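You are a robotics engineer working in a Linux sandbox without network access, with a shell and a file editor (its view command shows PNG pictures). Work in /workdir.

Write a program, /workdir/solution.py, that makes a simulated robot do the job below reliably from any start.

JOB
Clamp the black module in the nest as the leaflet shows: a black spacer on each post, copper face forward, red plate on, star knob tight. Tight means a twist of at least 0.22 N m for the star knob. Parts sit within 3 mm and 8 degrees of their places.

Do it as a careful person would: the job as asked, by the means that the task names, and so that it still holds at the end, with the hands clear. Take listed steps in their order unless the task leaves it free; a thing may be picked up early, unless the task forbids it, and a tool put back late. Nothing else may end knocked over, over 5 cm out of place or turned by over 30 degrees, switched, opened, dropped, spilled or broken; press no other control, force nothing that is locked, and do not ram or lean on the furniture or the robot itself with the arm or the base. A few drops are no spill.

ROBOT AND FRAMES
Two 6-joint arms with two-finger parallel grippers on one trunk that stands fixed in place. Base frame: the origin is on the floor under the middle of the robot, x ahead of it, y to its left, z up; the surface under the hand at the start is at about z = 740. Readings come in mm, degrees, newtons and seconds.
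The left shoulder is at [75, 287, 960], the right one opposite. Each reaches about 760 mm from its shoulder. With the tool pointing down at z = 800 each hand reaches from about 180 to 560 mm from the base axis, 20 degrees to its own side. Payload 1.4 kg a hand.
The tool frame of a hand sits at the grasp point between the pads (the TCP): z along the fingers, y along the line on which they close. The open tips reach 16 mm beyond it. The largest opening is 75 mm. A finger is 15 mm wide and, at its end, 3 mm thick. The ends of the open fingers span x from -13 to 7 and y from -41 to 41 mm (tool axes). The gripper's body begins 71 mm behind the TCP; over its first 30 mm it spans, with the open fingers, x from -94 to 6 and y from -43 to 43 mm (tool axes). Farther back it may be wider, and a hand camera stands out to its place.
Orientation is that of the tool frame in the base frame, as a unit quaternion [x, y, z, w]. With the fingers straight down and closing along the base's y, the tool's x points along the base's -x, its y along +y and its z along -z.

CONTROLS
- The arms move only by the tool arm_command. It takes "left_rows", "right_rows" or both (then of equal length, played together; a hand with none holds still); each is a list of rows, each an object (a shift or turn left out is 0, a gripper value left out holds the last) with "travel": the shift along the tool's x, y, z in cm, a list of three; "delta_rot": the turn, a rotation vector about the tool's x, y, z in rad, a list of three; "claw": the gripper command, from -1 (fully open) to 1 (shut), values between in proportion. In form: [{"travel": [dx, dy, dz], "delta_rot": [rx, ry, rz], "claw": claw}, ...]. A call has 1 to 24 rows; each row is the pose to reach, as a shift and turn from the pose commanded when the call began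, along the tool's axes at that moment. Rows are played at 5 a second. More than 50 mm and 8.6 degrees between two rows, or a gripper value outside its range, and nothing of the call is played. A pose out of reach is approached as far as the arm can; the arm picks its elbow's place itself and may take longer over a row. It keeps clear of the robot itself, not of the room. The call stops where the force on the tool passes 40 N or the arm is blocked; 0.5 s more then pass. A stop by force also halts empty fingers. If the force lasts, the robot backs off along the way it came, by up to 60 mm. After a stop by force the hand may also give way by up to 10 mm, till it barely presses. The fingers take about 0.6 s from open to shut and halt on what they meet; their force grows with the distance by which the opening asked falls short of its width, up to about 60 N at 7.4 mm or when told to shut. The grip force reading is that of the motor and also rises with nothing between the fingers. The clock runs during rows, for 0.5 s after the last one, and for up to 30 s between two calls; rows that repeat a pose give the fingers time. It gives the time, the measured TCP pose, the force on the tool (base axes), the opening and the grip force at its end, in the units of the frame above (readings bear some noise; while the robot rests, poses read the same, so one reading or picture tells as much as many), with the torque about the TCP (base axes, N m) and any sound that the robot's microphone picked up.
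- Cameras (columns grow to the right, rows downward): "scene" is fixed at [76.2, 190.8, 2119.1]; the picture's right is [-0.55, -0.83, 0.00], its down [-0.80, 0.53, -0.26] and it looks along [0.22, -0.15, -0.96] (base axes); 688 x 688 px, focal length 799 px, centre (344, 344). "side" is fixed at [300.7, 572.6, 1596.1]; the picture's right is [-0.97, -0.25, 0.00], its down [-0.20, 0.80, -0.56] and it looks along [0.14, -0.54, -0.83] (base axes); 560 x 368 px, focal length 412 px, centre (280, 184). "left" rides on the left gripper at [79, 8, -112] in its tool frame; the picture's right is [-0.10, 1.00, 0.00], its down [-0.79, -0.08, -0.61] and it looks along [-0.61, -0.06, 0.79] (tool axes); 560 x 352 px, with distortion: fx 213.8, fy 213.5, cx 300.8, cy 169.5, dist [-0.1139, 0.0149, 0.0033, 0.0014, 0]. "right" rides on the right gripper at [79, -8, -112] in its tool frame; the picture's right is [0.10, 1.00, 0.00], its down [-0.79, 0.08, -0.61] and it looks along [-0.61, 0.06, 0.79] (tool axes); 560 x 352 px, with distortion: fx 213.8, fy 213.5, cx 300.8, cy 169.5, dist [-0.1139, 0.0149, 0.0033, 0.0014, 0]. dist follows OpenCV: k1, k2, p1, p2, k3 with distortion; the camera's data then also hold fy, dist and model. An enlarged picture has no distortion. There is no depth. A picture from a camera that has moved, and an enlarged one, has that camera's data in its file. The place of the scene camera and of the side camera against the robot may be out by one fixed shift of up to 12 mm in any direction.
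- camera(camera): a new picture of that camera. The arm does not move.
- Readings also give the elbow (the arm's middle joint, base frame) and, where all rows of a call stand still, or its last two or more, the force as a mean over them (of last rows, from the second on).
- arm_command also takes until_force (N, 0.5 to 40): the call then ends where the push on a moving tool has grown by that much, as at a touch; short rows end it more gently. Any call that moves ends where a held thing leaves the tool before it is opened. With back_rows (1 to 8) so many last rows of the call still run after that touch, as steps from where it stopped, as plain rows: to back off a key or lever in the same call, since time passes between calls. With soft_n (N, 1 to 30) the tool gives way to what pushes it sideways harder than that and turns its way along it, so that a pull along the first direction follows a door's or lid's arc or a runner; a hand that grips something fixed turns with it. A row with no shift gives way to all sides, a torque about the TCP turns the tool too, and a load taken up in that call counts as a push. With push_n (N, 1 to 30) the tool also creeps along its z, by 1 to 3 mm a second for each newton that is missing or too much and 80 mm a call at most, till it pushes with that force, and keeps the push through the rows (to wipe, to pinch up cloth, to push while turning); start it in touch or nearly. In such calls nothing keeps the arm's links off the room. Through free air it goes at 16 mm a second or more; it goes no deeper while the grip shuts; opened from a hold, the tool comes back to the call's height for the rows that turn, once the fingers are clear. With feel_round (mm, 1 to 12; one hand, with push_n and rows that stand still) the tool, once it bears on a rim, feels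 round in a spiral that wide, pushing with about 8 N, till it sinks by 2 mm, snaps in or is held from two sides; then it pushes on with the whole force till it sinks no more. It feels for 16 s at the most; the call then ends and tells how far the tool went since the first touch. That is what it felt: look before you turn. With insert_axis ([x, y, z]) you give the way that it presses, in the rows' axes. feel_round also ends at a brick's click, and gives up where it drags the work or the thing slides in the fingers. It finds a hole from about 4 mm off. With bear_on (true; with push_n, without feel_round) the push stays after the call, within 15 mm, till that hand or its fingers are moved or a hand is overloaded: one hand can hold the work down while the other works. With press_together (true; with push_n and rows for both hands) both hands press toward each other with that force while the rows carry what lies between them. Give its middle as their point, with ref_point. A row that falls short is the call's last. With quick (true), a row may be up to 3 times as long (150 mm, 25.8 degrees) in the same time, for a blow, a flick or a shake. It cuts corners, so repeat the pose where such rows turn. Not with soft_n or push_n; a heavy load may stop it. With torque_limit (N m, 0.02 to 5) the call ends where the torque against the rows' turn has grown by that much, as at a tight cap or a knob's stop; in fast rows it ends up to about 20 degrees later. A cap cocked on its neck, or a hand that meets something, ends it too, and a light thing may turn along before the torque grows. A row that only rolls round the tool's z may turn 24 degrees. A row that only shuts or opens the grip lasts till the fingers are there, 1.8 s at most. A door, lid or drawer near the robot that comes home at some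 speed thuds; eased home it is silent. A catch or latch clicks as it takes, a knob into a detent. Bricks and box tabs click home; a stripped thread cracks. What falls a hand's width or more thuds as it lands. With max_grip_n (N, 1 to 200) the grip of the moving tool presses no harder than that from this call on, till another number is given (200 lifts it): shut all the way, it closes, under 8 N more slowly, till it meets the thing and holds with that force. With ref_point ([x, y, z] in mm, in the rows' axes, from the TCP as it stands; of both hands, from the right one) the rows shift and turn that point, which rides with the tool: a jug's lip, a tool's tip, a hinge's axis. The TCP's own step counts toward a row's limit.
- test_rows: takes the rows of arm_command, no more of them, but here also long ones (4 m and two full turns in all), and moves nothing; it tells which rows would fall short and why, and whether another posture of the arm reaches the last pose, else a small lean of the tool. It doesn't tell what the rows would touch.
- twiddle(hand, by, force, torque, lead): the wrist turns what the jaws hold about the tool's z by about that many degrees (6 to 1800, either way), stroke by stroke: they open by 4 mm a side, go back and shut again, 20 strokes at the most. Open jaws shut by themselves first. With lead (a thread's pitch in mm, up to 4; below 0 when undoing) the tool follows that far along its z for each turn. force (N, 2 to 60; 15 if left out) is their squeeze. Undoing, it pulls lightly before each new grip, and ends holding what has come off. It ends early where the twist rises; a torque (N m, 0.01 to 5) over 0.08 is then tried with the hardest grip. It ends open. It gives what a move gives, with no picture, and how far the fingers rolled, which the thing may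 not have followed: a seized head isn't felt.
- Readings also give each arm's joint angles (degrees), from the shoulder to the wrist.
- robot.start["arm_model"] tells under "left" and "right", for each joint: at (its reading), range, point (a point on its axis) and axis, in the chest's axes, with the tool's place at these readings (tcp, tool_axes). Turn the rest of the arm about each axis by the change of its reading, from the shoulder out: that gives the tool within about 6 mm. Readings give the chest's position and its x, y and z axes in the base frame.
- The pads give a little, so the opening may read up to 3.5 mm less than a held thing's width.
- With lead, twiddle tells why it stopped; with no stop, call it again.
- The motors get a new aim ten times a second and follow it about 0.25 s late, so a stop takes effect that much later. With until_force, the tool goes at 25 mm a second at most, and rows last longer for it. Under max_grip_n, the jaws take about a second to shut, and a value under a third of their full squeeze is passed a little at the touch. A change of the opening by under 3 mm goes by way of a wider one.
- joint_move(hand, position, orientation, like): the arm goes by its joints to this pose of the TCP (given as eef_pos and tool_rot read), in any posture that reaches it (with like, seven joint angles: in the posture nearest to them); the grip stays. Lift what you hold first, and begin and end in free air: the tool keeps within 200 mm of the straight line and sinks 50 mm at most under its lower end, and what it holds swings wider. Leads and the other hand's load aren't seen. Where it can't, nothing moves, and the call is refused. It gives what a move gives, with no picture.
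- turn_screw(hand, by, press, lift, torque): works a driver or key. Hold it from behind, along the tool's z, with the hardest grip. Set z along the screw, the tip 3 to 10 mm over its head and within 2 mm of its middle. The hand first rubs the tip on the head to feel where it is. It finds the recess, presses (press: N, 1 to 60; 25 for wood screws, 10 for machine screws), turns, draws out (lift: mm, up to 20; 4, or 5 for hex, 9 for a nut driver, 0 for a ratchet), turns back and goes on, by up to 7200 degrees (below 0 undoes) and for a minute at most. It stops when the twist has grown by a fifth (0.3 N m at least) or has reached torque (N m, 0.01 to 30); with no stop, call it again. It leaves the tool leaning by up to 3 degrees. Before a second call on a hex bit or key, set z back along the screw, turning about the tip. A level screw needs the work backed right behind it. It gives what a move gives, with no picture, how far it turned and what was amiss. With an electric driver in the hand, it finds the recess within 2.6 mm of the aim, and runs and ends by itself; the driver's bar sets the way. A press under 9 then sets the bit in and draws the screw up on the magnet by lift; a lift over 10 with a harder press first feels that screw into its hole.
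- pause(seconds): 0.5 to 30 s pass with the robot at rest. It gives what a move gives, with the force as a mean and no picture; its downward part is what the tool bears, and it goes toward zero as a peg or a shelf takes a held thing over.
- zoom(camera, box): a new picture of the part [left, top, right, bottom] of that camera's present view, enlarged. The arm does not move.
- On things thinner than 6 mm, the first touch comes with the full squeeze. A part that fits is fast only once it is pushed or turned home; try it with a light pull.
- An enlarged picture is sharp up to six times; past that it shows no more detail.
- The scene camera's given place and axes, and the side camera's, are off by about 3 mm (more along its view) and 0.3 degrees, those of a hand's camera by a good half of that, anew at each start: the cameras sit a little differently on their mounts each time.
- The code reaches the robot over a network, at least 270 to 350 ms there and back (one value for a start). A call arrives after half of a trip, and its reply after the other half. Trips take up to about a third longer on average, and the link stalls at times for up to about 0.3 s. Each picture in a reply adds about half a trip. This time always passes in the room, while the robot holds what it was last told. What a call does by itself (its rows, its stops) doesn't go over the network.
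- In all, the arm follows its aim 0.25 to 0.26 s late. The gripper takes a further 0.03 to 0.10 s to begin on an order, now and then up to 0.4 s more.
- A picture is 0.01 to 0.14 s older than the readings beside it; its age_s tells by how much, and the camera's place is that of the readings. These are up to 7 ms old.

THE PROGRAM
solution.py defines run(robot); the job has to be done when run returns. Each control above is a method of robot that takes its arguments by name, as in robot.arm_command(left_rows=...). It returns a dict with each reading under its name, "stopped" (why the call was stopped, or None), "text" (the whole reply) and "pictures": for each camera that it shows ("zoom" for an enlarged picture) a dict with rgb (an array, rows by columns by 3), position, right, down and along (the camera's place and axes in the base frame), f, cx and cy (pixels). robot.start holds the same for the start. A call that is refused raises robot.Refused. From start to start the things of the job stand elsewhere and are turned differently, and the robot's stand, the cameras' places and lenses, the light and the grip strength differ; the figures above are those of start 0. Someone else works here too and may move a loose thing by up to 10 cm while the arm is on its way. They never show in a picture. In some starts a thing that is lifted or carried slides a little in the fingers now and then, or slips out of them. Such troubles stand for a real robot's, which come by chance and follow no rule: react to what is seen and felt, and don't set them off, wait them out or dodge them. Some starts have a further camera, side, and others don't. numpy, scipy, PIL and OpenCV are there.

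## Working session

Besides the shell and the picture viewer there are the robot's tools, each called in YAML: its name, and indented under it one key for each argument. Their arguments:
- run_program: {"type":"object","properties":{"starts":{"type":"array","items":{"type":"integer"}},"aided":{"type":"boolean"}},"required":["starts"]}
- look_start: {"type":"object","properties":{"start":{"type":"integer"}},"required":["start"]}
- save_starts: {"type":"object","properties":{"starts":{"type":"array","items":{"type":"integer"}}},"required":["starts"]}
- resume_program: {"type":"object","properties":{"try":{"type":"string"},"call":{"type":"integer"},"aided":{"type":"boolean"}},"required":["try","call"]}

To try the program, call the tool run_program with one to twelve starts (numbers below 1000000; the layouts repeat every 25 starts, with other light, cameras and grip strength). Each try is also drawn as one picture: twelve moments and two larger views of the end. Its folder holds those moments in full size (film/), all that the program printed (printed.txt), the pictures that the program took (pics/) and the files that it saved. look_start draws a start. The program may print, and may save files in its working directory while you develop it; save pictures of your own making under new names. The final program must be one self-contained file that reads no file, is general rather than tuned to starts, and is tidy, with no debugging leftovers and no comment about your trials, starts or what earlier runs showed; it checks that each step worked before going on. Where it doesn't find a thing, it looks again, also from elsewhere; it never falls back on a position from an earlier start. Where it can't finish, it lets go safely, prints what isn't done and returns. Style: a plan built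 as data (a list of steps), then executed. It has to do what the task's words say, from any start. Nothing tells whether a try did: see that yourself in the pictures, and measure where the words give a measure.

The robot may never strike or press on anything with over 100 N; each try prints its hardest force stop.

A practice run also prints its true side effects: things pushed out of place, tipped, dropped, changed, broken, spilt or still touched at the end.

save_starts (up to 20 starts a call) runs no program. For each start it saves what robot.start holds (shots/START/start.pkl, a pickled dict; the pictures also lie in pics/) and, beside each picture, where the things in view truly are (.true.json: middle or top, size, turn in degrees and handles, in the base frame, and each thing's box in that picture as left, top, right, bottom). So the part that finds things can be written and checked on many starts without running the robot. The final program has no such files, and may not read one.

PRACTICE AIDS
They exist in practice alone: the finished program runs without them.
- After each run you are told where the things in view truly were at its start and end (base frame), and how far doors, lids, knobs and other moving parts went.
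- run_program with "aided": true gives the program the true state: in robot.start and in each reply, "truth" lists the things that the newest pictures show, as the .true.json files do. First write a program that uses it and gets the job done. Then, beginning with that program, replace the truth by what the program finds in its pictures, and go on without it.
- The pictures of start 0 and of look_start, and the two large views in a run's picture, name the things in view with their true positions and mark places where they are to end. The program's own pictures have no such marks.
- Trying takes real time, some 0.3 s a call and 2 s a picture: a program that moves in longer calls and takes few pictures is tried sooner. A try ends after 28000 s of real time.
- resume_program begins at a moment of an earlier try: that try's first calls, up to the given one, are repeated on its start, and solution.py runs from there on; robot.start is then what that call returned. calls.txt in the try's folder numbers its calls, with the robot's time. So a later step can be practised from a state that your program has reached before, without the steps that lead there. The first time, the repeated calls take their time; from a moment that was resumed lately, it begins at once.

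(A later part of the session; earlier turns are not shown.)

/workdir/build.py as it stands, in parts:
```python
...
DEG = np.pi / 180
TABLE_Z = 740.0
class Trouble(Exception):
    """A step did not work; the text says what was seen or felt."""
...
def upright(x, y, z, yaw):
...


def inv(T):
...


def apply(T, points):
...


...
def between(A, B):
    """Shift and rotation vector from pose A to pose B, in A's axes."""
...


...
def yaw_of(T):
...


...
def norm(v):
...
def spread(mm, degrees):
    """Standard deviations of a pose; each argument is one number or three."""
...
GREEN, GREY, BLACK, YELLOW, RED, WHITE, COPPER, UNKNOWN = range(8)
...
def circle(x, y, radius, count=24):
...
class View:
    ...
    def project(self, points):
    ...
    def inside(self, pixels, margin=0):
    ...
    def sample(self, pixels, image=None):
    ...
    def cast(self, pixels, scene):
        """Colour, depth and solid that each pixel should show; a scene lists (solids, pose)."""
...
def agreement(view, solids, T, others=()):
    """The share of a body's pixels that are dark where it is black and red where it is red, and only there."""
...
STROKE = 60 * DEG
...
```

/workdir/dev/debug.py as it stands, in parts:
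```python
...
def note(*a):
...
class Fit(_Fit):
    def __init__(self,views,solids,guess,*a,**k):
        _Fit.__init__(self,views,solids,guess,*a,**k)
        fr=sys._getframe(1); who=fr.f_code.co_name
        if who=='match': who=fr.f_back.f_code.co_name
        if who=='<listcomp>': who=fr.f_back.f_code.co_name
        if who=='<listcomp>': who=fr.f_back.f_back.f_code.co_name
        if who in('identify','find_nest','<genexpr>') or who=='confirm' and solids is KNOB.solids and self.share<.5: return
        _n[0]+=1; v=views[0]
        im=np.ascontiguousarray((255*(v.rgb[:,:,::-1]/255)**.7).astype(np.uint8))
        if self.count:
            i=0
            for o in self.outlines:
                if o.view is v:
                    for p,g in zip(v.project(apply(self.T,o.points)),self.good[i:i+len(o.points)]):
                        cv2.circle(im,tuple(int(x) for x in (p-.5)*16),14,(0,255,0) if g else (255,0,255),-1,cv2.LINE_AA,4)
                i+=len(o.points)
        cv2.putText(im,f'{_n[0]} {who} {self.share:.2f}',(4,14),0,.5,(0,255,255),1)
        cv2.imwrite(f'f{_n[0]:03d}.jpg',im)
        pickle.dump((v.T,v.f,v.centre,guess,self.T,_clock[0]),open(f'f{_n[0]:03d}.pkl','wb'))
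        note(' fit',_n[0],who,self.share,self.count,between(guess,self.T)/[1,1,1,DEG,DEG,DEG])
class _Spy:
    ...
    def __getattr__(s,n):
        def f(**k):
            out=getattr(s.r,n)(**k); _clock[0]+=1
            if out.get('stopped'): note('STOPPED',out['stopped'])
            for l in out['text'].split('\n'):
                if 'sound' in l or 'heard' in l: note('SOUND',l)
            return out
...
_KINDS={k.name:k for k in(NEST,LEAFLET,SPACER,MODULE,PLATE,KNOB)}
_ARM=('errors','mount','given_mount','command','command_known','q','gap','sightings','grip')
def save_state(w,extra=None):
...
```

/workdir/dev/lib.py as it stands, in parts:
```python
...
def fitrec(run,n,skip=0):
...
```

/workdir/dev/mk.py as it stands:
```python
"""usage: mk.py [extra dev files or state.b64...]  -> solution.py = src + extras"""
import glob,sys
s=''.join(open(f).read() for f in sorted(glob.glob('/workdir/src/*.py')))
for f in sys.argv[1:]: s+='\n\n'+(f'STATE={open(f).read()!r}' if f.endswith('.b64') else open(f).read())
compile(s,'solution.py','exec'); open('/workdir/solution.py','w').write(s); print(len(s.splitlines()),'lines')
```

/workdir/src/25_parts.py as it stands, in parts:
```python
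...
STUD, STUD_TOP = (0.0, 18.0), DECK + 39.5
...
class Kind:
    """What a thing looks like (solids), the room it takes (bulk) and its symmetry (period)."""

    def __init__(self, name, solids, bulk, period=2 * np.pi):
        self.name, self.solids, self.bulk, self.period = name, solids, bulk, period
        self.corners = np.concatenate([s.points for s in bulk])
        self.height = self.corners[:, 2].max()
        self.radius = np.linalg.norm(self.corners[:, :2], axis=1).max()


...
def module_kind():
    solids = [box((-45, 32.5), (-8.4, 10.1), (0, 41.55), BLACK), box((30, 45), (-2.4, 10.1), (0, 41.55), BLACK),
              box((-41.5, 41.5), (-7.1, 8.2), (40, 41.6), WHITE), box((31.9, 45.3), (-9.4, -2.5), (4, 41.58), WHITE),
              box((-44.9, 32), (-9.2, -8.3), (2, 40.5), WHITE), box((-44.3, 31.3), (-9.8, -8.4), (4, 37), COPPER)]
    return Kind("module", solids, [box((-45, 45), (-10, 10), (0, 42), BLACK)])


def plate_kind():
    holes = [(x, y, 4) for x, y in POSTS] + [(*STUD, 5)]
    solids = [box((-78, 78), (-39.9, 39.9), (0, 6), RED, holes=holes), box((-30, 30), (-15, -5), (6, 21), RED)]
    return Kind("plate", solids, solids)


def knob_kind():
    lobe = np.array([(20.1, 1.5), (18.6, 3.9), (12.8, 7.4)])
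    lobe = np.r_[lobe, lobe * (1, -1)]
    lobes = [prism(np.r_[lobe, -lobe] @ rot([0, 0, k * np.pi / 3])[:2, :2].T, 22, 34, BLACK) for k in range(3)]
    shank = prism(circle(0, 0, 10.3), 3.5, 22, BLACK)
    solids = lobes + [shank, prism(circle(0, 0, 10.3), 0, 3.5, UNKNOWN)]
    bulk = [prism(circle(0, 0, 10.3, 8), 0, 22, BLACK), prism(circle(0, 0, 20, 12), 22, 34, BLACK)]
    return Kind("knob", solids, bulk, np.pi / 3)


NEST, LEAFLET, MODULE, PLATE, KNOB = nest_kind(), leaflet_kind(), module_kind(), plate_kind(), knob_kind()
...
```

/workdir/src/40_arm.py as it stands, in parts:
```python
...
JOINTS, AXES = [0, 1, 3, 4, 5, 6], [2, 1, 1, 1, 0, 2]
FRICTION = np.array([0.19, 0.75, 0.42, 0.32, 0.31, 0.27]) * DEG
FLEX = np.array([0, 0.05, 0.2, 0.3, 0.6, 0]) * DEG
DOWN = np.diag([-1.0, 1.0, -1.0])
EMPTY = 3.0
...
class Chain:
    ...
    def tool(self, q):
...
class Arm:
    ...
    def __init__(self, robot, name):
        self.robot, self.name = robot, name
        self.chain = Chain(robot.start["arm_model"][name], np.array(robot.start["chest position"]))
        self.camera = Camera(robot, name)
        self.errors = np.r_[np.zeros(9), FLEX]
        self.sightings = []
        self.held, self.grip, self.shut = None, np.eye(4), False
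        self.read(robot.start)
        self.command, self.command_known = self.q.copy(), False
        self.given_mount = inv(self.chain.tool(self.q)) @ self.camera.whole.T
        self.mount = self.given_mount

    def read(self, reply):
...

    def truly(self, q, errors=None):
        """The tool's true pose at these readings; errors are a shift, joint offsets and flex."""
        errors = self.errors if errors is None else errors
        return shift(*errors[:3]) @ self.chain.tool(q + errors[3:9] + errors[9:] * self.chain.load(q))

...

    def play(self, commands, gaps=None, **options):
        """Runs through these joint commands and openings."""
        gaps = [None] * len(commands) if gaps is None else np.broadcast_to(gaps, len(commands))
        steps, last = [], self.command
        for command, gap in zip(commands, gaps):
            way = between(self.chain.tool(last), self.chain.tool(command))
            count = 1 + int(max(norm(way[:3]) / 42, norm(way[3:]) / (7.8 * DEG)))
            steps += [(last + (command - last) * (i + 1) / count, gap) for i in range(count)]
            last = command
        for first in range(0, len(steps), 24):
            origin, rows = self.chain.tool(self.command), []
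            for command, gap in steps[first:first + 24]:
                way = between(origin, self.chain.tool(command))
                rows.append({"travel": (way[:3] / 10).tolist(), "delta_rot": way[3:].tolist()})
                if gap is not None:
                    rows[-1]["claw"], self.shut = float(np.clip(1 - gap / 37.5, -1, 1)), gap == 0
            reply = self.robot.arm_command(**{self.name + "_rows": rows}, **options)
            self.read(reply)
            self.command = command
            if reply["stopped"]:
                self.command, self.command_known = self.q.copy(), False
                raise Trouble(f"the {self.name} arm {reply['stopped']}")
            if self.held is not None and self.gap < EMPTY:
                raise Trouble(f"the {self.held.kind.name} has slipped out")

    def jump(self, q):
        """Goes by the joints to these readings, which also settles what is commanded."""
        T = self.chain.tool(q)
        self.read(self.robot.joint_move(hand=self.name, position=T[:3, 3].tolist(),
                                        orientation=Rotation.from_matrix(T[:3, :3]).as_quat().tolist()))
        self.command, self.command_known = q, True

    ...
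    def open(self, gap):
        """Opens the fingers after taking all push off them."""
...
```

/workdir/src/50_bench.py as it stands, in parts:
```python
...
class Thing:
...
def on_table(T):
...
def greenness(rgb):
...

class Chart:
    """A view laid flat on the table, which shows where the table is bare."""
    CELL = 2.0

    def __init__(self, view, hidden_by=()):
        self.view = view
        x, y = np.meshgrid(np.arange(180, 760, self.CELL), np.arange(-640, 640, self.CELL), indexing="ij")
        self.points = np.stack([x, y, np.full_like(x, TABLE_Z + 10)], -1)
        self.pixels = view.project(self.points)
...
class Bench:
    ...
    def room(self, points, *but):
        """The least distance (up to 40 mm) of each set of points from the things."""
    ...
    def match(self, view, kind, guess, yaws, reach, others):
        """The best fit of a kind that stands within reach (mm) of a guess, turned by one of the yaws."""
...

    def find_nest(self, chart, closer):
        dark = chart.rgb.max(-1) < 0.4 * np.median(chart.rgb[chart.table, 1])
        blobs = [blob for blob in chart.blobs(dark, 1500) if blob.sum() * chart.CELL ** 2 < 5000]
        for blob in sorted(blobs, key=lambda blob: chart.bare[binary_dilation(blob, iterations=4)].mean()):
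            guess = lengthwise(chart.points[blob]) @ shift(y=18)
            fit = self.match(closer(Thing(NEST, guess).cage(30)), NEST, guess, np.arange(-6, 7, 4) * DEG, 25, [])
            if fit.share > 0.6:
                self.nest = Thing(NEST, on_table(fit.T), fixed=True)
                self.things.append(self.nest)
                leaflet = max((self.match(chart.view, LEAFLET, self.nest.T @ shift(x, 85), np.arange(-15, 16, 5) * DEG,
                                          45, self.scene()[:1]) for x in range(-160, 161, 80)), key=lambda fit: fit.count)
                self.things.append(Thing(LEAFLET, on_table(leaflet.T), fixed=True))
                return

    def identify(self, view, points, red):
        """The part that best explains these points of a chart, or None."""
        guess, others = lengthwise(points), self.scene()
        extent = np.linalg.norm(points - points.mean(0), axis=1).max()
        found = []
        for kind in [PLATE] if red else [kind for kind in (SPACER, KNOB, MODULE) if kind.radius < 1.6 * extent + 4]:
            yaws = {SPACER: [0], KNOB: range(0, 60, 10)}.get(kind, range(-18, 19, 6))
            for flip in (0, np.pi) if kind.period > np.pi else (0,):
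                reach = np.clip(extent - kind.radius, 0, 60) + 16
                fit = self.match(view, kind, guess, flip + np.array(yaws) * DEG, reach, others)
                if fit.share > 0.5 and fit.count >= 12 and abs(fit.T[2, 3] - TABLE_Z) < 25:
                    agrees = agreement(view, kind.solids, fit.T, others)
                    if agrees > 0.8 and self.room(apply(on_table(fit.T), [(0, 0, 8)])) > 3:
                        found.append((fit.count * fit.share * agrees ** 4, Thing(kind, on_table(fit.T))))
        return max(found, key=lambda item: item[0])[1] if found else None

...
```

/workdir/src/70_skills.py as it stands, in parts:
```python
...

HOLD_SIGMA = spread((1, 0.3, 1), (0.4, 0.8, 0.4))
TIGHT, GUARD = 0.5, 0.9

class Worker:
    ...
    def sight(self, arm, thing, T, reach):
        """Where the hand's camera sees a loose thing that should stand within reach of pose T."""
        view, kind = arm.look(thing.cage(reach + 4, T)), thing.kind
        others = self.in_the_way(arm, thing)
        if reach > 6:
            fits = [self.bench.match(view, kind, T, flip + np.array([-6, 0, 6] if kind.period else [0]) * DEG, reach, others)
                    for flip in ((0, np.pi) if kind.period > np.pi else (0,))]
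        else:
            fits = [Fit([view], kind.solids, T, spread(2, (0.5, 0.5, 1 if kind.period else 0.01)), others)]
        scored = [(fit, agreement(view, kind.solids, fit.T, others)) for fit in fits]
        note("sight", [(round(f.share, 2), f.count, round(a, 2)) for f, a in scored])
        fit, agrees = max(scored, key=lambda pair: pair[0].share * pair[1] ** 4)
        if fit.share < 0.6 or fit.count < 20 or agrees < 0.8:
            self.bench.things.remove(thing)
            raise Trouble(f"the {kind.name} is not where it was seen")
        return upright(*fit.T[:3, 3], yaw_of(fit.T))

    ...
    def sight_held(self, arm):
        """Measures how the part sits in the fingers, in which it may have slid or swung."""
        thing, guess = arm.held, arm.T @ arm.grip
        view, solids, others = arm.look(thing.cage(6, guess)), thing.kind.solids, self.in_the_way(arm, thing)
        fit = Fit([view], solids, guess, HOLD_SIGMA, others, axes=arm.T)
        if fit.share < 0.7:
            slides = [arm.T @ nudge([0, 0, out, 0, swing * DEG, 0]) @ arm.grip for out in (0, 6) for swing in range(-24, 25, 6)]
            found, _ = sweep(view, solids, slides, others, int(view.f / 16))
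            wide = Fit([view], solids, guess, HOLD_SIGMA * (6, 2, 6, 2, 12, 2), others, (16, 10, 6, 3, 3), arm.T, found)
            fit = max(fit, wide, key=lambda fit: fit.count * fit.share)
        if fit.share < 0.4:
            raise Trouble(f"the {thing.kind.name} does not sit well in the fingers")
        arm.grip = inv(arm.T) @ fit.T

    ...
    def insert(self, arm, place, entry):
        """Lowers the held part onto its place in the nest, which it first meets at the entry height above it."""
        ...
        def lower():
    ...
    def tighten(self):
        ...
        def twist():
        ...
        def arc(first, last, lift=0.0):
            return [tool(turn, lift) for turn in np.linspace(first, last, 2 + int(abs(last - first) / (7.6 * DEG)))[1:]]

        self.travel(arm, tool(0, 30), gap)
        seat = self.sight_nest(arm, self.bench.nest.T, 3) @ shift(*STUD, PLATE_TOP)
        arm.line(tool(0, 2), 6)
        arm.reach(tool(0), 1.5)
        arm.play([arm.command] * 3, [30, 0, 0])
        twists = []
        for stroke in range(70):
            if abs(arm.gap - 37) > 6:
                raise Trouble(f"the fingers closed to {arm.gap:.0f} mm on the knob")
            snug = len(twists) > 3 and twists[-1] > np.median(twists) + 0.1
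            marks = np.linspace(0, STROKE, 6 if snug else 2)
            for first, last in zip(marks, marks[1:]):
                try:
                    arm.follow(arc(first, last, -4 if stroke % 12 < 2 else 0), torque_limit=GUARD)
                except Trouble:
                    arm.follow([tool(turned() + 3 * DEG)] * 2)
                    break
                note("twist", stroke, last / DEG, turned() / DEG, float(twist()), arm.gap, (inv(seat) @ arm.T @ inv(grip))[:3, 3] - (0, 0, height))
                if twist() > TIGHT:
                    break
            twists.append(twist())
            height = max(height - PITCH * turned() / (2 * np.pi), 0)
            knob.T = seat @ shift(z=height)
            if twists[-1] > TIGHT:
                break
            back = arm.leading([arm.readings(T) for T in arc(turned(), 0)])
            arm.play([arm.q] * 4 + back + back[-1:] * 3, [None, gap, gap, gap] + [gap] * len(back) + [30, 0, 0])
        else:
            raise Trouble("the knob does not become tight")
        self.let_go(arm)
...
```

```bash
cd /workdir && python3 - <<'EOF'
def sub(path, a, b, n=1):
    s=open(path).read(); assert s.count(a)>=1,(path,a); open(path,'w').write(s.replace(a,b) if n==0 else s.replace(a,b,n))
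# weights
sub('src/25_parts.py','''the room it takes (bulk) and its symmetry (period)."""

    def __init__(self, name, solids, bulk, period=2 * np.pi):
        self.name, self.solids, self.bulk, self.period = name, solids, bulk, period
''','''the room it takes (bulk), its symmetry (period) and its weight (N)."""

    def __init__(self, name, solids, bulk, period=2 * np.pi, weight=0.0):
        self.name, self.solids, self.bulk, self.period, self.weight = name, solids, bulk, period, weight
''')
sub('src/25_parts.py','(0, 42), BLACK)])','(0, 42), BLACK)], weight=0.55)')
sub('src/25_parts.py','Kind("plate", solids, solids)','Kind("plate", solids, solids, weight=1.8)')
sub('src/25_parts.py','bulk, np.pi / 3)','bulk, np.pi / 3, weight=0.25)')
sub('src/40_arm.py','FLEX = np','STIFFNESS = np.array([80.0, 80.0, 80.0, 11.0, 11.0, 11.0])\nFLEX = np')
sub('src/40_arm.py','''    def play(self, commands''','''    def bearing(self, command):
        """The tool pose to ask for, so that the held part's weight draws the soft joints to this command."""
        if self.held is not None:
            frames = self.chain.frames(command)
            middle, weight = (frames[-1] @ self.grip)[:3, 3], (0, 0, -self.held.kind.weight)
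            torque = [np.cross(middle - F[:3, 3], weight) @ F[:3, axis] / 1000 for F, axis in zip(frames, AXES)]
            command = command - torque / STIFFNESS
        return self.chain.tool(command)

    def play(self, commands''')
s=open('src/40_arm.py').read()
a=s.index('        steps, last = [], self.command'); b=s.index('            if self.held is not None and self.gap < EMPTY')
s=s[:a]+'''        steps, last = [], self.command
        for command, gap in zip(commands, gaps):
            way = between(self.chain.tool(last), self.chain.tool(command))
            count = 1 + int(max(norm(way[:3]) / 36, norm(way[3:]) / (7.4 * DEG)))
            steps += [(last + (command - last) * (i + 1) / count, gap) for i in range(count)]
            last = command
        for first in range(0, len(steps), 24):
            rows = []
            for command, gap in steps[first:first + 24]:
                way = between(self.asked, self.bearing(command))
                rows.append({"travel": (way[:3] / 10).tolist(), "delta_rot": way[3:].tolist()})
                if gap is not None:
                    rows[-1]["claw"], self.shut = float(np.clip(1 - gap / 37.5, -1, 1)), gap == 0
            reply = self.robot.arm_command(**{self.name + "_rows": rows}, **options)
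            self.read(reply)
            self.command, self.asked = command, self.bearing(command)
            if reply["stopped"]:
                self.forget_command()
                raise Trouble(f"the {self.name} arm {reply['stopped']}")
'''+s[b:]
s=s.replace('''        self.command, self.command_known = self.q.copy(), False
        self.given_mount''','''        self.forget_command()
        self.given_mount''')
s=s.replace('''    def truly(self, q''','''    def forget_command(self):
        """Takes the readings for the command, which is only roughly right until the next jump."""
        self.command, self.asked, self.command_known = self.q.copy(), self.chain.tool(self.q), False

    def truly(self, q''')
s=s.replace('self.command, self.command_known = q, True','self.command, self.asked, self.command_known = q, T, True')
open('src/40_arm.py','w').write(s)
sub('dev/debug.py',"'command_known',","'command_known','asked','shut',")
# locate
sub('src/50_bench.py','''class Chart:''','''def right_way_round(view, T, others):
    """A plate's pose or its half turn, whichever has the stud's hole where the picture shows no red."""
    def openness(pose):
        pixels = view.project(apply(pose, [(x, y, 3) for x, y in circle(*STUD, 1.5, 8)]))
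        shown = view.inside(pixels) & (view.cast(pixels, others)[1] > apply(inv(view.T) @ pose, (0, 0, 0))[2] - 20)
        return ((greenness(view.sample(pixels[None])[0]) + 0.25).clip(-0.25, 0.25) * shown).sum()
    return max((T, T @ upright(0, 0, 0, np.pi)), key=openness)


class Chart:''')
sub('src/50_bench.py','''    def find_nest(self''','''    def locate(self, view, kind, guess, yaws, reach, others):
        """The best match of a part, either way round, and how well the picture's colours agree with it."""
        fits = [self.match(view, kind, guess, flip + np.array(yaws) * DEG, reach, others)
                for flip in ((0, np.pi) if kind is MODULE else (0,))]
        if kind is PLATE:
            fits = [Fit([view], kind.solids, right_way_round(view, fits[0].T, others), spread(3, (0.5, 0.5, 2)), others)]
        return max(((fit, agreement(view, kind.solids, fit.T, others)) for fit in fits), key=lambda pair: pair[0].share * pair[1] ** 4)

    def find_nest(self''')
s=open('src/50_bench.py').read()
a=s.index('            for flip in (0, np.pi) if kind.period > np.pi'); b=s.index('        return max(found')
s=s[:a]+'''            fit, agrees = self.locate(view, kind, guess, yaws, np.clip(extent - kind.radius, 0, 60) + 16, others)
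            if (fit.share > 0.5 and fit.count >= 12 and agrees > 0.8 and abs(fit.T[2, 3] - TABLE_Z) < 25
                    and self.room(apply(on_table(fit.T), [(0, 0, 8)])) > 3):
                found.append((fit.count * fit.share * agrees ** 4, Thing(kind, on_table(fit.T))))
'''+s[b:]
open('src/50_bench.py','w').write(s)
s=open('src/70_skills.py').read()
a=s.index('            fits = [self.bench.match(view, kind, T, flip'); b=s.index('            self.bench.things.remove(thing)\n            raise Trouble(f"the {kind.name} is not where')
s=s[:a]+'''            fit, agrees = self.bench.locate(view, kind, T, [-6, 0, 6] if kind.period else [0], reach, others)
        else:
            fit, agrees = Fit([view], kind.solids, T, spread(2, (0.5, 0.5, 1 if kind.period else 0.01)), others), 1.0
        note("sight", [(round(fit.share, 2), fit.count, round(agrees, 2))])
        if fit.share < 0.55 or fit.count < 20 or agrees < 0.78:
'''+s[b:]
s=s.replace('''            snug = len(twists) > 3 and twists[-1] > np.median(twists) + 0.1
            marks = np.linspace(0, STROKE, 6 if snug else 2)
''','''            marks = np.linspace(0, STROKE, 2 if height > 0 and felt < 0.3 else 4)
''').replace('        twists = []\n','        felt = 0.0\n').replace('            twists.append(twist())\n','            felt = twist()\n').replace('if twists[-1] > TIGHT','if felt > TIGHT').replace('TIGHT, GUARD = 0.5, 0.9','TIGHT, GUARD = 0.55, 0.9')
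s=s.replace('HOLD_SIGMA = spread((1, 0.3, 1), (0.4, 0.8, 0.4))','HOLD_SIGMA = spread((1.5, 0.6, 1.5), (0.4, 0.8, 0.4))')
s=s.replace('fit = Fit([view], solids, guess, HOLD_SIGMA, others, axes=arm.T)','fit = Fit([view], solids, guess, HOLD_SIGMA, others, (22, 12, 6, 3, 3), arm.T)').replace('HOLD_SIGMA * (6, 2, 6, 2, 12, 2)','HOLD_SIGMA * (4, 1.5, 4, 2, 12, 2)').replace('(7.6 * DEG)','(6.8 * DEG)')
open('src/70_skills.py','w').write(s)
sub('dev/debug.py',"        if who=='match': who=fr.f_back.f_code.co_name\n","")
s=open('dev/debug.py').read()
s=s.replace("""        if who=='<listcomp>': who=fr.f_back.f_code.co_name
        if who=='<listcomp>': who=fr.f_back.f_back.f_code.co_name
""","""        while who in('match','locate','<listcomp>','<genexpr>'): fr=fr.f_back; who=fr.f_code.co_name
""")
s=s.replace("if 'sound' in l or 'heard' in l: note('SOUND',l)","if any(x in l.lower() for x in('sound','heard','microph','thud','click','crack')): note('SOUND',l)")
open('dev/debug.py','w').write(s)
EOF
cat > /tmp/t.py <<'EOF'
import sys; sys.path.insert(0,'/workdir/dev')
from lib import *
for run in ('015_start25','015_start26','015_start31','015_start32'):
    k=None
    for l in open(f'/workdir/runs/{run}/log.txt'):
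        p=l.split()
        if p[1]=='transfer': k=p[2]; first=True
        if k=='plate' and p[1]=='fit' and p[3]=='sight' and first:
            first=False
            v,g,T=fitrec(run,int(p[2])); 
            for U in (T,T@upright(0,0,0,np.pi)):
                px=v.project(apply(U,[(x,y,3) for x,y in circle(*STUD,1.5,8)])); print(run,p[2],greenness(v.sample(px[None])[0]), round(yaw_of(right_way_round(v,U,[]))/DEG))
EOF
python3 /tmp/t.py
```

```text
015_start25 65 [0.12 0.13 0.13 0.12 0.12 0.13 0.13 0.12] 170
015_start25 65 [-0.62 -0.56 -0.54 -0.54 -0.48 -0.56 -0.58 -0.58] 170
015_start25 70 [ 0.02  0.07  0.09  0.1   0.07 -0.06 -0.14 -0.12] -100
015_start25 70 [-0.65 -0.67 -0.69 -0.68 -0.65 -0.61 -0.63 -0.66] -100
015_start26 60 [0.11 0.12 0.12 0.1  0.08 0.1  0.12 0.12] -123
015_start26 60 [-0.7  -0.65 -0.64 -0.64 -0.71 -0.77 -0.7  -0.72] -123
015_start31 69 [0.11 0.11 0.1  0.1  0.07 0.07 0.09 0.11] 38
015_start31 69 [-0.66 -0.69 -0.7  -0.71 -0.7  -0.73 -0.73 -0.67] 38
015_start32 74 [-0.    0.06  0.11  0.13  0.13  0.13  0.1   0.03] -155
015_start32 74 [-0.7  -0.7  -0.65 -0.67 -0.66 -0.64 -0.66 -0.66] -155
```

```bash
cd /workdir && python3 - <<'EOF'
s=open('src/50_bench.py').read()
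s=s.replace('def openness(pose):','def openness(turned):').replace('apply(pose, [(x, y, 3)','apply(turned, [(x, y, 3)').replace('inv(view.T) @ pose,','inv(view.T) @ turned,')
open('src/50_bench.py','w').write(s)
EOF
python3 dev/mk.py dev/debug.py
```

```text
1490 lines
```

run_program:
  starts: [52,54,28,30,33,34,35,36,37,38,39,57]

```text
start 52: the program ran to its end; ended at 828 s after 382 calls; force stops 0; side effects: none; picture: runs/016_start52/film.png
truly, at the start (base frame, mm): sample module middle [345.0, 41.0, 761.0], turned -64.0 degrees; clamp plate middle [390.0, -362.0, 750.0], turned 172.0 degrees; nest spacer middle [539.0, 303.0, 748.0], turned 141.0 degrees; nest spacer middle [414.0, 312.0, 748.0], turned 64.0 degrees; nest spacer middle [577.0, 197.0, 748.0], turned -168.0 degrees; nest spacer middle [350.0, 137.0, 748.0], turned 156.0 degrees; star knob middle [328.0, -214.0, 757.0], turned 170.0 degrees; nest leaflet middle [642.0, -71.0, 873.0], turned -87.0 degrees
truly, at the end (base frame, mm): sample module middle [435.0, -74.0, 771.0], turned -90.0 degrees; clamp plate middle [453.0, -74.0, 802.0], turned -90.0 degrees; nest spacer middle [424.0, -8.0, 784.0], turned 112.0 degrees; nest spacer middle [482.0, -138.0, 784.0], turned 12.0 degrees; nest spacer middle [424.0, -138.0, 784.0], turned -159.0 degrees; nest spacer middle [482.0, -8.0, 784.0], turned 156.0 degrees; star knob middle [471.0, -73.0, 815.0], turned 123.0 degrees; electronic load middle [383.0, 670.0, 799.0], turned -90.0 degrees; long sleeve middle [398.0, -775.0, 773.0], turned -90.0 degrees
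Trouble (put a spacer on post 2): the spacer is not where it was seen
Trouble (put a spacer on post 2): the spacer is not where it was seen
Trouble (put a spacer on post 2): the spacer is not where it was seen
Trouble (put a spacer on post 2): the spacer is not where it was seen
Trouble (put a spacer on post 2): the spacer is not where it was seen
The module is clamped and the knob is tight.

start 54: the program ran to its end; ended at 701 s after 320 calls; force stops 0; side effects: none; picture: runs/016_start54/film.png
truly, at the start (base frame, mm): sample module middle [367.0, -59.0, 761.0], turned -29.0 degrees; clamp plate middle [418.0, -438.0, 750.0], turned 146.0 degrees; nest spacer middle [469.0, 32.0, 748.0], turned 170.0 degrees; nest spacer middle [337.0, 156.0, 748.0], turned -6.0 degrees; nest spacer middle [447.0, -297.0, 748.0], turned 179.0 degrees; nest spacer middle [512.0, 22.0, 748.0], turned 76.0 degrees; star knob middle [361.0, -228.0, 757.0], turned -92.0 degrees; electronic load middle [433.0, 620.0, 799.0], turned -90.0 degrees; long sleeve middle [448.0, -825.0, 773.0], turned -90.0 degrees
truly, at the end (base frame, mm): sample module middle [485.0, -122.0, 771.0], turned -90.0 degrees; clamp plate middle [504.0, -124.0, 802.0], turned -90.0 degrees; nest spacer middle [474.0, -58.0, 784.0], turned -177.0 degrees; nest spacer middle [532.0, -188.0, 784.0], turned -40.0 degrees; nest spacer middle [532.0, -58.0, 784.0], turned -143.0 degrees; nest spacer middle [474.0, -188.0, 784.0], turned 60.0 degrees; star knob middle [521.0, -123.0, 815.0], turned 171.0 degrees; electronic load middle [433.0, 620.0, 799.0], turned -90.0 degrees
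The module is clamped and the knob is tight.

start 28: the program ran to its end; ended at 756 s after 326 calls; force stops 0; side effects: none; picture: runs/016_start28/film.png
truly, at the start (base frame, mm): sample module middle [339.0, -299.0, 761.0], turned -109.0 degrees; clamp plate middle [485.0, -368.0, 750.0], turned 69.0 degrees; nest spacer middle [317.0, -129.0, 748.0], turned -82.0 degrees; nest spacer middle [417.0, 126.0, 748.0], turned 121.0 degrees; nest spacer middle [489.0, 247.0, 748.0], turned 35.0 degrees; nest spacer middle [338.0, 124.0, 748.0], turned 149.0 degrees; star knob middle [343.0, -210.0, 757.0], turned -21.0 degrees; nest leaflet middle [636.0, -32.0, 873.0], turned -90.0 degrees
truly, at the end (base frame, mm): sample module middle [436.0, -74.0, 771.0], turned -90.0 degrees; clamp plate middle [453.0, -73.0, 802.0], turned -90.0 degrees; nest spacer middle [482.0, -8.0, 784.0], turned -81.0 degrees; nest spacer middle [424.0, -138.0, 784.0], turned 93.0 degrees; nest spacer middle [424.0, -8.0, 784.0], turned -6.0 degrees; nest spacer middle [482.0, -138.0, 784.0], turned 104.0 degrees; star knob middle [471.0, -73.0, 815.0], turned -87.0 degrees; electronic load middle [383.0, 670.0, 799.0], turned -90.0 degrees; long sleeve middle [398.0, -775.0, 773.0], turned -90.0 degrees
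The module is clamped and the knob is tight.

start 30: the program ran to its end; ended at 776 s after 360 calls; force stops 0; side effects: none; picture: runs/016_start30/film.png
truly, at the start (base frame, mm): sample module middle [583.0, 237.0, 761.0], turned 154.0 degrees; clamp plate middle [520.0, -330.0, 750.0], turned -69.0 degrees; nest spacer middle [441.0, 177.0, 748.0], turned 136.0 degrees; nest spacer middle [384.0, 123.0, 748.0], turned 5.0 degrees; nest spacer middle [484.0, 82.0, 748.0], turned 44.0 degrees; nest spacer middle [402.0, -110.0, 748.0], turned -117.0 degrees; star knob middle [408.0, 1.0, 757.0], turned 89.0 degrees
truly, at the end (base frame, mm): sample module middle [535.0, -73.0, 771.0], turned -90.0 degrees; clamp plate middle [552.0, -72.0, 802.0], turned -90.0 degrees; nest spacer middle [524.0, -8.0, 784.0], turned 120.0 degrees; nest spacer middle [582.0, -138.0, 784.0], turned -36.0 degrees; nest spacer middle [524.0, -138.0, 784.0], turned 18.0 degrees; nest spacer middle [582.0, -8.0, 784.0], turned -116.0 degrees; star knob middle [571.0, -73.0, 815.0], turned -6.0 degrees; electronic load middle [483.0, 670.0, 799.0], turned -90.0 degrees
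The module is clamped and the knob is tight.

start 33: the program ran to its end; ended at 717 s after 320 calls; force stops 0; side effects: none; picture: runs/016_start33/film.png
truly, at the start (base frame, mm): sample module middle [373.0, -154.0, 761.0], turned 59.0 degrees; clamp plate middle [475.0, -336.0, 750.0], turned -88.0 degrees; nest spacer middle [497.0, -222.0, 748.0], turned 106.0 degrees; nest spacer middle [504.0, 201.0, 748.0], turned 97.0 degrees; nest spacer middle [408.0, 142.0, 748.0], turned 102.0 degrees; nest spacer middle [532.0, 253.0, 748.0], turned 143.0 degrees; star knob middle [391.0, -319.0, 757.0], turned 83.0 degrees; electronic load middle [433.0, 670.0, 799.0], turned -90.0 degrees; nest leaflet middle [692.0, -73.0, 873.0], turned -90.0 degrees
truly, at the end (base frame, mm): sample module middle [485.0, -73.0, 771.0], turned -90.0 degrees; clamp plate middle [503.0, -72.0, 802.0], turned -90.0 degrees; nest spacer middle [532.0, -138.0, 784.0], turned 122.0 degrees; nest spacer middle [474.0, -8.0, 784.0], turned 78.0 degrees; nest spacer middle [532.0, -8.0, 784.0], turned 82.0 degrees; nest spacer middle [474.0, -138.0, 784.0], turned 103.0 degrees; star knob middle [521.0, -73.0, 815.0], turned 25.0 degrees; electronic load middle [433.0, 670.0, 799.0], turned -90.0 degrees
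Trouble (put a spacer on post 4): the spacer is not where it was seen
The module is clamped and the knob is tight.

start 34: the program ran to its end; ended at 818 s after 346 calls; force stops 0; side effects: none; picture: runs/016_start34/film.png
truly, at the start (base frame, mm): sample module middle [364.0, 200.0, 761.0], turned -94.0 degrees; clamp plate middle [564.0, -292.0, 750.0], turned 36.0 degrees; nest spacer middle [359.0, 321.0, 748.0], turned -31.0 degrees; nest spacer middle [410.0, 174.0, 748.0], turned -47.0 degrees; nest spacer middle [370.0, 104.0, 748.0], turned -90.0 degrees; nest spacer middle [605.0, 387.0, 748.0], turned -52.0 degrees; star knob middle [421.0, -106.0, 757.0], turned 157.0 degrees; long sleeve middle [448.0, -675.0, 773.0], turned -90.0 degrees; long sleeve middle [513.0, -675.0, 773.0], turned -90.0 degrees
truly, at the end (base frame, mm): sample module middle [484.0, 27.0, 771.0], turned -90.0 degrees; clamp plate middle [503.0, 27.0, 802.0], turned -90.0 degrees; nest spacer middle [532.0, 92.0, 784.0], turned -72.0 degrees; nest spacer middle [474.0, 93.0, 784.0], turned -62.0 degrees; nest spacer middle [532.0, -38.0, 784.0], turned -109.0 degrees; nest spacer middle [474.0, -38.0, 784.0], turned -109.0 degrees; star knob middle [521.0, 27.0, 815.0], turned 101.0 degrees; long sleeve middle [448.0, -675.0, 773.0], turned -90.0 degrees; electronic load middle [433.0, 770.0, 799.0], turned -90.0 degrees; long sleeve middle [513.0, -675.0, 773.0], turned -90.0 degrees
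The module is clamped and the knob is tight.

start 35: the program ran to its end; ended at 13 s after 13 calls; force stops 0; side effects: none; picture: runs/016_start35/film.png
truly, at the start (base frame, mm): sample module middle [348.0, 168.0, 761.0], turned 85.0 degrees; clamp plate middle [474.0, -275.0, 750.0], turned 148.0 degrees; nest spacer middle [301.0, 63.0, 748.0], turned 14.0 degrees; nest spacer middle [540.0, 318.0, 748.0], turned -157.0 degrees; nest spacer middle [314.0, 344.0, 748.0], turned 97.0 degrees; nest spacer middle [427.0, 211.0, 748.0], turned -97.0 degrees; star knob middle [385.0, 44.0, 757.0], turned 10.0 degrees; nest leaflet middle [635.0, 37.0, 873.0], turned -93.0 degrees
truly, at the end (base frame, mm): sample module middle [348.0, 168.0, 761.0], turned 85.0 degrees; clamp plate middle [474.0, -275.0, 750.0], turned 148.0 degrees; nest spacer middle [301.0, 63.0, 748.0], turned 14.0 degrees; nest spacer middle [540.0, 318.0, 748.0], turned -157.0 degrees; nest spacer middle [314.0, 344.0, 748.0], turned 97.0 degrees; nest spacer middle [427.0, 211.0, 748.0], turned -97.0 degrees; star knob middle [385.0, 44.0, 757.0], turned 10.0 degrees; nest leaflet middle [635.0, 37.0, 873.0], turned -93.0 degrees
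Trouble (find the nest and calibrate the arms): it found no way there; nothing moved
Trouble (find the nest and calibrate the arms): it found no way there; nothing moved
Trouble (find the nest and calibrate the arms): it found no way there; nothing moved
Trouble (find the nest and calibrate the arms): it found no way there; nothing moved
Trouble (find the nest and calibrate the arms): it found no way there; nothing moved
Trouble (find the nest and calibrate the arms): it found no way there; nothing moved
Trouble (take the hands clear): it found no way there; nothing moved
Not done: find the nest and calibrate the arms; put a spacer on post 1; put a spacer on post 2; put a spacer on post 3; put a spacer on post 4; put the module in its pocket, copper face forward; put the red plate on; set the star knob on the stud; tighten the star knob; check the plate and take the hands clear

start 36: the program ran to its end; ended at 807 s after 357 calls; force stops 0; side effects: none; picture: runs/016_start36/film.png
truly, at the start (base frame, mm): sample module middle [346.0, 184.0, 761.0], turned 98.0 degrees; clamp plate middle [463.0, -219.0, 750.0], turned 172.0 degrees; nest spacer middle [380.0, 77.0, 748.0], turned -75.0 degrees; nest spacer middle [401.0, 128.0, 748.0], turned -120.0 degrees; nest spacer middle [475.0, 195.0, 748.0], turned -28.0 degrees; nest spacer middle [568.0, 314.0, 748.0], turned 97.0 degrees; star knob middle [383.0, -107.0, 757.0], turned 17.0 degrees; nest leaflet middle [691.0, -19.0, 873.0], turned -87.0 degrees
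truly, at the end (base frame, mm): sample module middle [485.0, 28.0, 771.0], turned -90.0 degrees; clamp plate middle [503.0, 27.0, 802.0], turned -90.0 degrees; nest spacer middle [532.0, -38.0, 784.0], turned -102.0 degrees; nest spacer middle [474.0, -38.0, 784.0], turned -135.0 degrees; nest spacer middle [474.0, 92.0, 784.0], turned -44.0 degrees; nest spacer middle [532.0, 92.0, 784.0], turned 64.0 degrees; star knob middle [521.0, 27.0, 815.0], turned -40.0 degrees; long sleeve middle [448.0, -675.0, 773.0], turned -90.0 degrees; electronic load middle [433.0, 770.0, 799.0], turned -90.0 degrees; long sleeve middle [513.0, -675.0, 773.0], turned -90.0 degrees
The module is clamped and the knob is tight.

start 37: the program ran to its end; ended at 25 s after 20 calls; force stops 0; side effects: none; picture: runs/016_start37/film.png
truly, at the start (base frame, mm): sample module middle [445.0, 130.0, 761.0], turned -145.0 degrees; clamp plate middle [443.0, -274.0, 750.0], turned 13.0 degrees; nest spacer middle [522.0, 97.0, 748.0], turned 27.0 degrees; nest spacer middle [374.0, 276.0, 748.0], turned -166.0 degrees; nest spacer middle [323.0, 178.0, 748.0], turned -13.0 degrees; nest spacer middle [412.0, 56.0, 748.0], turned 109.0 degrees; star knob middle [420.0, -154.0, 757.0], turned 63.0 degrees
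truly, at the end (base frame, mm): sample module middle [445.0, 130.0, 761.0], turned -145.0 degrees; clamp plate middle [443.0, -274.0, 750.0], turned 13.0 degrees; nest spacer middle [522.0, 97.0, 748.0], turned 27.0 degrees; nest spacer middle [374.0, 276.0, 748.0], turned -166.0 degrees; nest spacer middle [323.0, 178.0, 748.0], turned -13.0 degrees; nest spacer middle [412.0, 56.0, 748.0], turned 109.0 degrees; star knob middle [420.0, -154.0, 757.0], turned 63.0 degrees; electronic load middle [433.0, 670.0, 799.0], turned -90.0 degrees
Trouble (find the nest and calibrate the arms): it found no way there; nothing moved
Trouble (find the nest and calibrate the arms): it found no way there; nothing moved
Trouble (find the nest and calibrate the arms): it found no way there; nothing moved
Trouble (find the nest and calibrate the arms): it found no way there; nothing moved
Trouble (find the nest and calibrate the arms): it found no way there; nothing moved
Trouble (find the nest and calibrate the arms): it found no way there; nothing moved
Trouble (take the hands clear): it found no way there; nothing moved
Not done: find the nest and calibrate the arms; put a spacer on post 1; put a spacer on post 2; put a spacer on post 3; put a spacer on post 4; put the module in its pocket, copper face forward; put the red plate on; set the star knob on the stud; tighten the star knob; check the plate and take the hands clear

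start 38: the program ran to its end; ended at 852 s after 372 calls; force stops 0; side effects: none; picture: runs/016_start38/film.png
truly, at the start (base frame, mm): sample module middle [330.0, -59.0, 761.0], turned -132.0 degrees; clamp plate middle [540.0, -279.0, 750.0], turned 76.0 degrees; nest spacer middle [597.0, 293.0, 748.0], turned 143.0 degrees; nest spacer middle [347.0, 212.0, 748.0], turned -140.0 degrees; nest spacer middle [356.0, 151.0, 748.0], turned 127.0 degrees; nest spacer middle [307.0, 53.0, 748.0], turned -30.0 degrees; star knob middle [430.0, -209.0, 757.0], turned -124.0 degrees; long sleeve middle [398.0, -675.0, 773.0], turned -90.0 degrees; nest leaflet middle [626.0, 37.0, 873.0], turned -92.0 degrees; long sleeve middle [463.0, -675.0, 773.0], turned -90.0 degrees
truly, at the end (base frame, mm): sample module middle [435.0, 26.0, 771.0], turned -90.0 degrees; clamp plate middle [453.0, 27.0, 802.0], turned -90.0 degrees; nest spacer middle [424.0, -38.0, 784.0], turned 151.0 degrees; nest spacer middle [424.0, 92.0, 784.0], turned -162.0 degrees; nest spacer middle [482.0, -38.0, 784.0], turned 106.0 degrees; nest spacer middle [482.0, 92.0, 784.0], turned -15.0 degrees; star knob middle [471.0, 27.0, 815.0], turned -164.0 degrees; long sleeve middle [398.0, -675.0, 773.0], turned -90.0 degrees; electronic load middle [383.0, 770.0, 799.0], turned -90.0 degrees; long sleeve middle [463.0, -675.0, 773.0], turned -90.0 degrees
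The module is clamped and the knob is tight.

start 39: the program ran to its end; ended at 13 s after 13 calls; force stops 0; side effects: none; picture: runs/016_start39/film.png
truly, at the start (base frame, mm): sample module middle [493.0, -83.0, 761.0], turned 121.0 degrees; clamp plate middle [469.0, -217.0, 750.0], turned 154.0 degrees; nest spacer middle [572.0, 398.0, 748.0], turned 91.0 degrees; nest spacer middle [429.0, 377.0, 748.0], turned -40.0 degrees; nest spacer middle [459.0, 124.0, 748.0], turned -87.0 degrees; nest spacer middle [445.0, 256.0, 748.0], turned 106.0 degrees; star knob middle [415.0, 9.0, 757.0], turned 24.0 degrees
truly, at the end (base frame, mm): sample module middle [493.0, -83.0, 761.0], turned 121.0 degrees; clamp plate middle [469.0, -217.0, 750.0], turned 154.0 degrees; nest spacer middle [572.0, 398.0, 748.0], turned 91.0 degrees; nest spacer middle [429.0, 377.0, 748.0], turned -40.0 degrees; nest spacer middle [459.0, 124.0, 748.0], turned -87.0 degrees; nest spacer middle [445.0, 256.0, 748.0], turned 106.0 degrees; star knob middle [415.0, 9.0, 757.0], turned 24.0 degrees
Trouble (find the nest and calibrate the arms): it found no way there; nothing moved
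Trouble (find the nest and calibrate the arms): it found no way there; nothing moved
Trouble (find the nest and calibrate the arms): it found no way there; nothing moved
Trouble (find the nest and calibrate the arms): it found no way there; nothing moved
Trouble (find the nest and calibrate the arms): it found no way there; nothing moved
Trouble (find the nest and calibrate the arms): it found no way there; nothing moved
Trouble (take the hands clear): it found no way there; nothing moved
Not done: find the nest and calibrate the arms; put a spacer on post 1; put a spacer on post 2; put a spacer on post 3; put a spacer on post 4; put the module in its pocket, copper face forward; put the red plate on; set the star knob on the stud; tighten the star knob; check the plate and take the hands clear

start 57: the program ran to its end; ended at 947 s after 419 calls; force stops 0; side effects: none; picture: runs/016_start57/film.png
truly, at the start (base frame, mm): sample module middle [441.0, 135.0, 761.0], turned 172.0 degrees; clamp plate middle [586.0, -265.0, 750.0], turned -155.0 degrees; nest spacer middle [302.0, -78.0, 748.0], turned 77.0 degrees; nest spacer middle [440.0, 70.0, 748.0], turned 179.0 degrees; nest spacer middle [293.0, 125.0, 748.0], turned 25.0 degrees; nest spacer middle [344.0, 19.0, 748.0], turned -120.0 degrees; star knob middle [262.0, 49.0, 757.0], turned 34.0 degrees; nest leaflet middle [641.0, 53.0, 873.0], turned -93.0 degrees
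truly, at the end (base frame, mm): sample module middle [435.0, -73.0, 771.0], turned -90.0 degrees; clamp plate middle [452.0, -74.0, 802.0], turned -90.0 degrees; nest spacer middle [424.0, -8.0, 784.0], turned 74.0 degrees; nest spacer middle [424.0, -138.0, 784.0], turned 155.0 degrees; nest spacer middle [482.0, -8.0, 784.0], turned -5.0 degrees; nest spacer middle [482.0, -138.0, 784.0], turned -115.0 degrees; star knob middle [471.0, -73.0, 815.0], turned -72.0 degrees; electronic load middle [383.0, 670.0, 799.0], turned -90.0 degrees; long sleeve middle [398.0, -775.0, 773.0], turned -90.0 degrees
Trouble (put a spacer on post 1): the spacer is not where it was seen
Trouble (put the module in its pocket, copper face forward): the module does not go down onto its place
The module is clamped and the knob is tight.
```

```bash
cd /workdir; head -8 runs/016_start35/calls.txt; head -12 runs/016_start37/calls.txt; python3 - <<'EOF'
import sys; sys.path.insert(0,'/workdir/dev')
from lib import *
import base64,zlib
for r in ('016_start35','016_start37','016_start39','016_start34','016_start57'):
    d=pickle.loads(zlib.decompress(base64.b64decode(open(f'runs/{r}/state0.b64').read()))); s=d['start']
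    print(r,[(s[h+'_eef_pos'],s[h+'_joint angles']) for h in('left','right')])
EOF
python3 dev/stat.py 016
```

```text
1 2.1 s arm_command
2 4.2 s arm_command
3 6.3 s arm_command
4 8.4 s arm_command
5 10.4 s arm_command
6 12.5 s arm_command
1 1.1 s joint_move
2 6.2 s arm_command
3 8.4 s arm_command
4 9.7 s arm_command
5 11.7 s arm_command
6 13.0 s arm_command
7 15.0 s arm_command
8 16.2 s arm_command
9 18.3 s arm_command
10 19.6 s arm_command
11 21.6 s arm_command
12 22.9 s arm_command
016_start35 [([293.4, 262.8, 1033.3], [7.5, 2.6, 0.0, 89.7, 87.5, 89.6, 7.5]), ([271.0, -32.2, 987.1], [46.3, 21.5, 0.0, 77.3, 80.8, 89.8, 46.0])]
016_start37 [([296.1, 157.9, 1017.2], [27.1, 9.4, 0.0, 85.9, 84.3, 90.3, 27.1]), ([262.4, -79.4, 1025.5], [42.0, 13.6, 0.0, 78.9, 87.2, 90.3, 41.9])]
016_start39 [([222.6, 498.4, 1032.4], [-43.4, 3.7, 0.0, 88.9, 86.9, 90.7, -43.3]), ([267.8, -58.8, 986.8], [43.9, 16.6, 0.0, 83.9, 79.2, 90.4, 43.7])]
016_start34 [([325.9, 277.8, 986.4], [4.4, 8.2, 0.0, 94.3, 77.2, 90.5, 4.3]), ([299.3, -404.3, 983.6], [-20.0, 6.4, 0.0, 97.1, 76.5, 90.5, -19.8])]
016_start57 [([286.2, 173.0, 986.0], [25.5, 6.0, 0.0, 96.9, 77.4, 90.4, 25.3]), ([265.7, -78.2, 1025.5], [41.8, 13.3, 0.0, 79.0, 86.3, 90.3, 41.7])]
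016_start28 [84]wigg:spacer [86]wigg:spacer [227]wigg:knob
016_start30 [242]wigg:knob [244]wigg:knob
016_start33 [108]wigg:spacer [118]TROU:spacer
016_start34 
016_start35 [0]TROU:- [1]TROU:- [2]TROU:- [3]TROU:- [4]TROU:- [5]TROU:- [6]TROU:-
016_start36 [96]wigg:spacer
016_start37 [2]TROU:- [4]TROU:- [6]TROU:- [8]TROU:- [10]TROU:- [12]TROU:- [13]TROU:-
016_start38 [147]wigg:spacer [149]wigg:spacer
016_start39 [0]TROU:- [1]TROU:- [2]TROU:- [3]TROU:- [4]TROU:- [5]TROU:- [6]TROU:-
016_start52 [71]TROU:spacer [80]TROU:spacer [89]TROU:spacer [98]TROU:spacer [107]TROU:spacer [164]wigg:spacer [166]wigg:spacer
016_start54 [181]wigg:plate [183]wigg:plate
016_start57 [45]TROU:spacer [92]wigg:spacer [94]wigg:spacer [200]wigg:module [204]wigg:module [217]wigg:module [219]wigg:module [237]wigg:module [239]wigg:module [242]TROU:module
calibrate - 108 min [  0.73 213.  ] med [  0.9 336. ] max [  1. 537.]
confirm knob 27 min [ 0.14  0.68 30.    0.92] med [ 0.67  0.97 45.    0.96] max [  1.49   1.   167.     0.99]
confirm module 9 min [ 0.46  0.93 70.    0.89] med [ 0.75  0.99 84.    0.92] max [  1.21   1.   104.     0.94]
confirm plate 9 min [ 0.14  0.67 37.    0.97] med [  0.55   0.98 106.     0.98] max [  1.27   0.99 128.     0.99]
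confirm spacer 36 min [ 0.14  0.95 17.    0.92] med [ 0.37  1.   26.    0.97] max [ 0.82  1.   34.    1.  ]
seen knob 10 min [ 0.41 -1.6 ] med [ 1.26 -0.35] max [4.75 6.9 ]
seen module 12 min [ 0.22 -0.3 ] med [1.04 0.9 ] max [ 2.69 20.6 ]
seen plate 10 min [ 0.85 -1.  ] med [1.3  0.15] max [ 3.13 20.3 ]
seen spacer 40 min [ 0.28 -1.9 ] med [ 1.11 -0.05] max [ 8.64 27.4 ]
shut knob 9 min [-1.1 -1.2 -2.2 35.1] med [ 0.7  0.   1.  35.4] max [ 3.4  1.1  2.3 35.5]
shut module 13 min [-1.1 -1.2 -1.9 19.2] med [-0.4  0.  -0.9 19.3] max [ 1.1  1.8  0.9 19.5]
shut plate 11 min [-1.8 -0.9 -1.4 11.3] med [-0.3  0.7 -0.6 11.7] max [ 1.4  1.4  0.5 59.8]
shut spacer 36 min [-3.6 -1.3 -1.9 20.2] med [-0.5  -0.05 -0.8  20.6 ] max [ 1.8  2.4  0.5 21.1]
sight knob 27 min [ 0.88 42.    0.99] med [ 1. 81.  1.] max [  1. 102.   1.]
sight module 39 min [ 0.8  28.    0.87] med [  0.91 156.     1.  ] max [  0.99 187.     1.  ]
sight plate 33 min [ 0.84 97.    0.97] med [  1. 135.   1.] max [  1. 189.   1.]
sight spacer 122 min [0.   0.   0.98] med [ 1.  87.5  1. ] max [  1. 158.   1.]
sight_held knob 20 min [ 0.78 47.  ] med [ 0.98 62.  ] max [ 1. 80.]
sight_held module 34 min [ 0.3 27. ] med [ 0.88 78.5 ] max [  1. 153.]
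sight_held plate 23 min [ 0.66 86.  ] med [  0.98 135.  ] max [  1. 186.]
sight_held spacer 83 min [0. 0.] med [ 0.98 54.  ] max [ 1. 92.]
sight_nest knob 56 min [  0.79 200.  ] med [  0.91 337.5 ] max [  0.97 456.  ]
sight_nest module 33 min [  0.94 247.  ] med [  0.98 317.  ] max [  0.99 399.  ]
sight_nest plate 29 min [ 0.78 37.  ] med [  0.96 123.  ] max [  1. 548.]
sight_nest spacer 116 min [  0.91 233.  ] med [  0.96 381.  ] max [  0.99 566.  ]
trimmed knob 10 min [ 0.28 13.7 ] med [ 0.41 15.75] max [ 2.26 18.9 ]
trimmed module 12 min [ 0.3 24.4] med [ 0.47 28.45] max [ 1.88 32.  ]
trimmed plate 10 min [ 0.  24.2] med [ 0.57 27.6 ] max [ 1.43 32.1 ]
trimmed spacer 40 min [ 0.  26.9] med [ 0.43 31.75] max [ 1.06 35.5 ]
```

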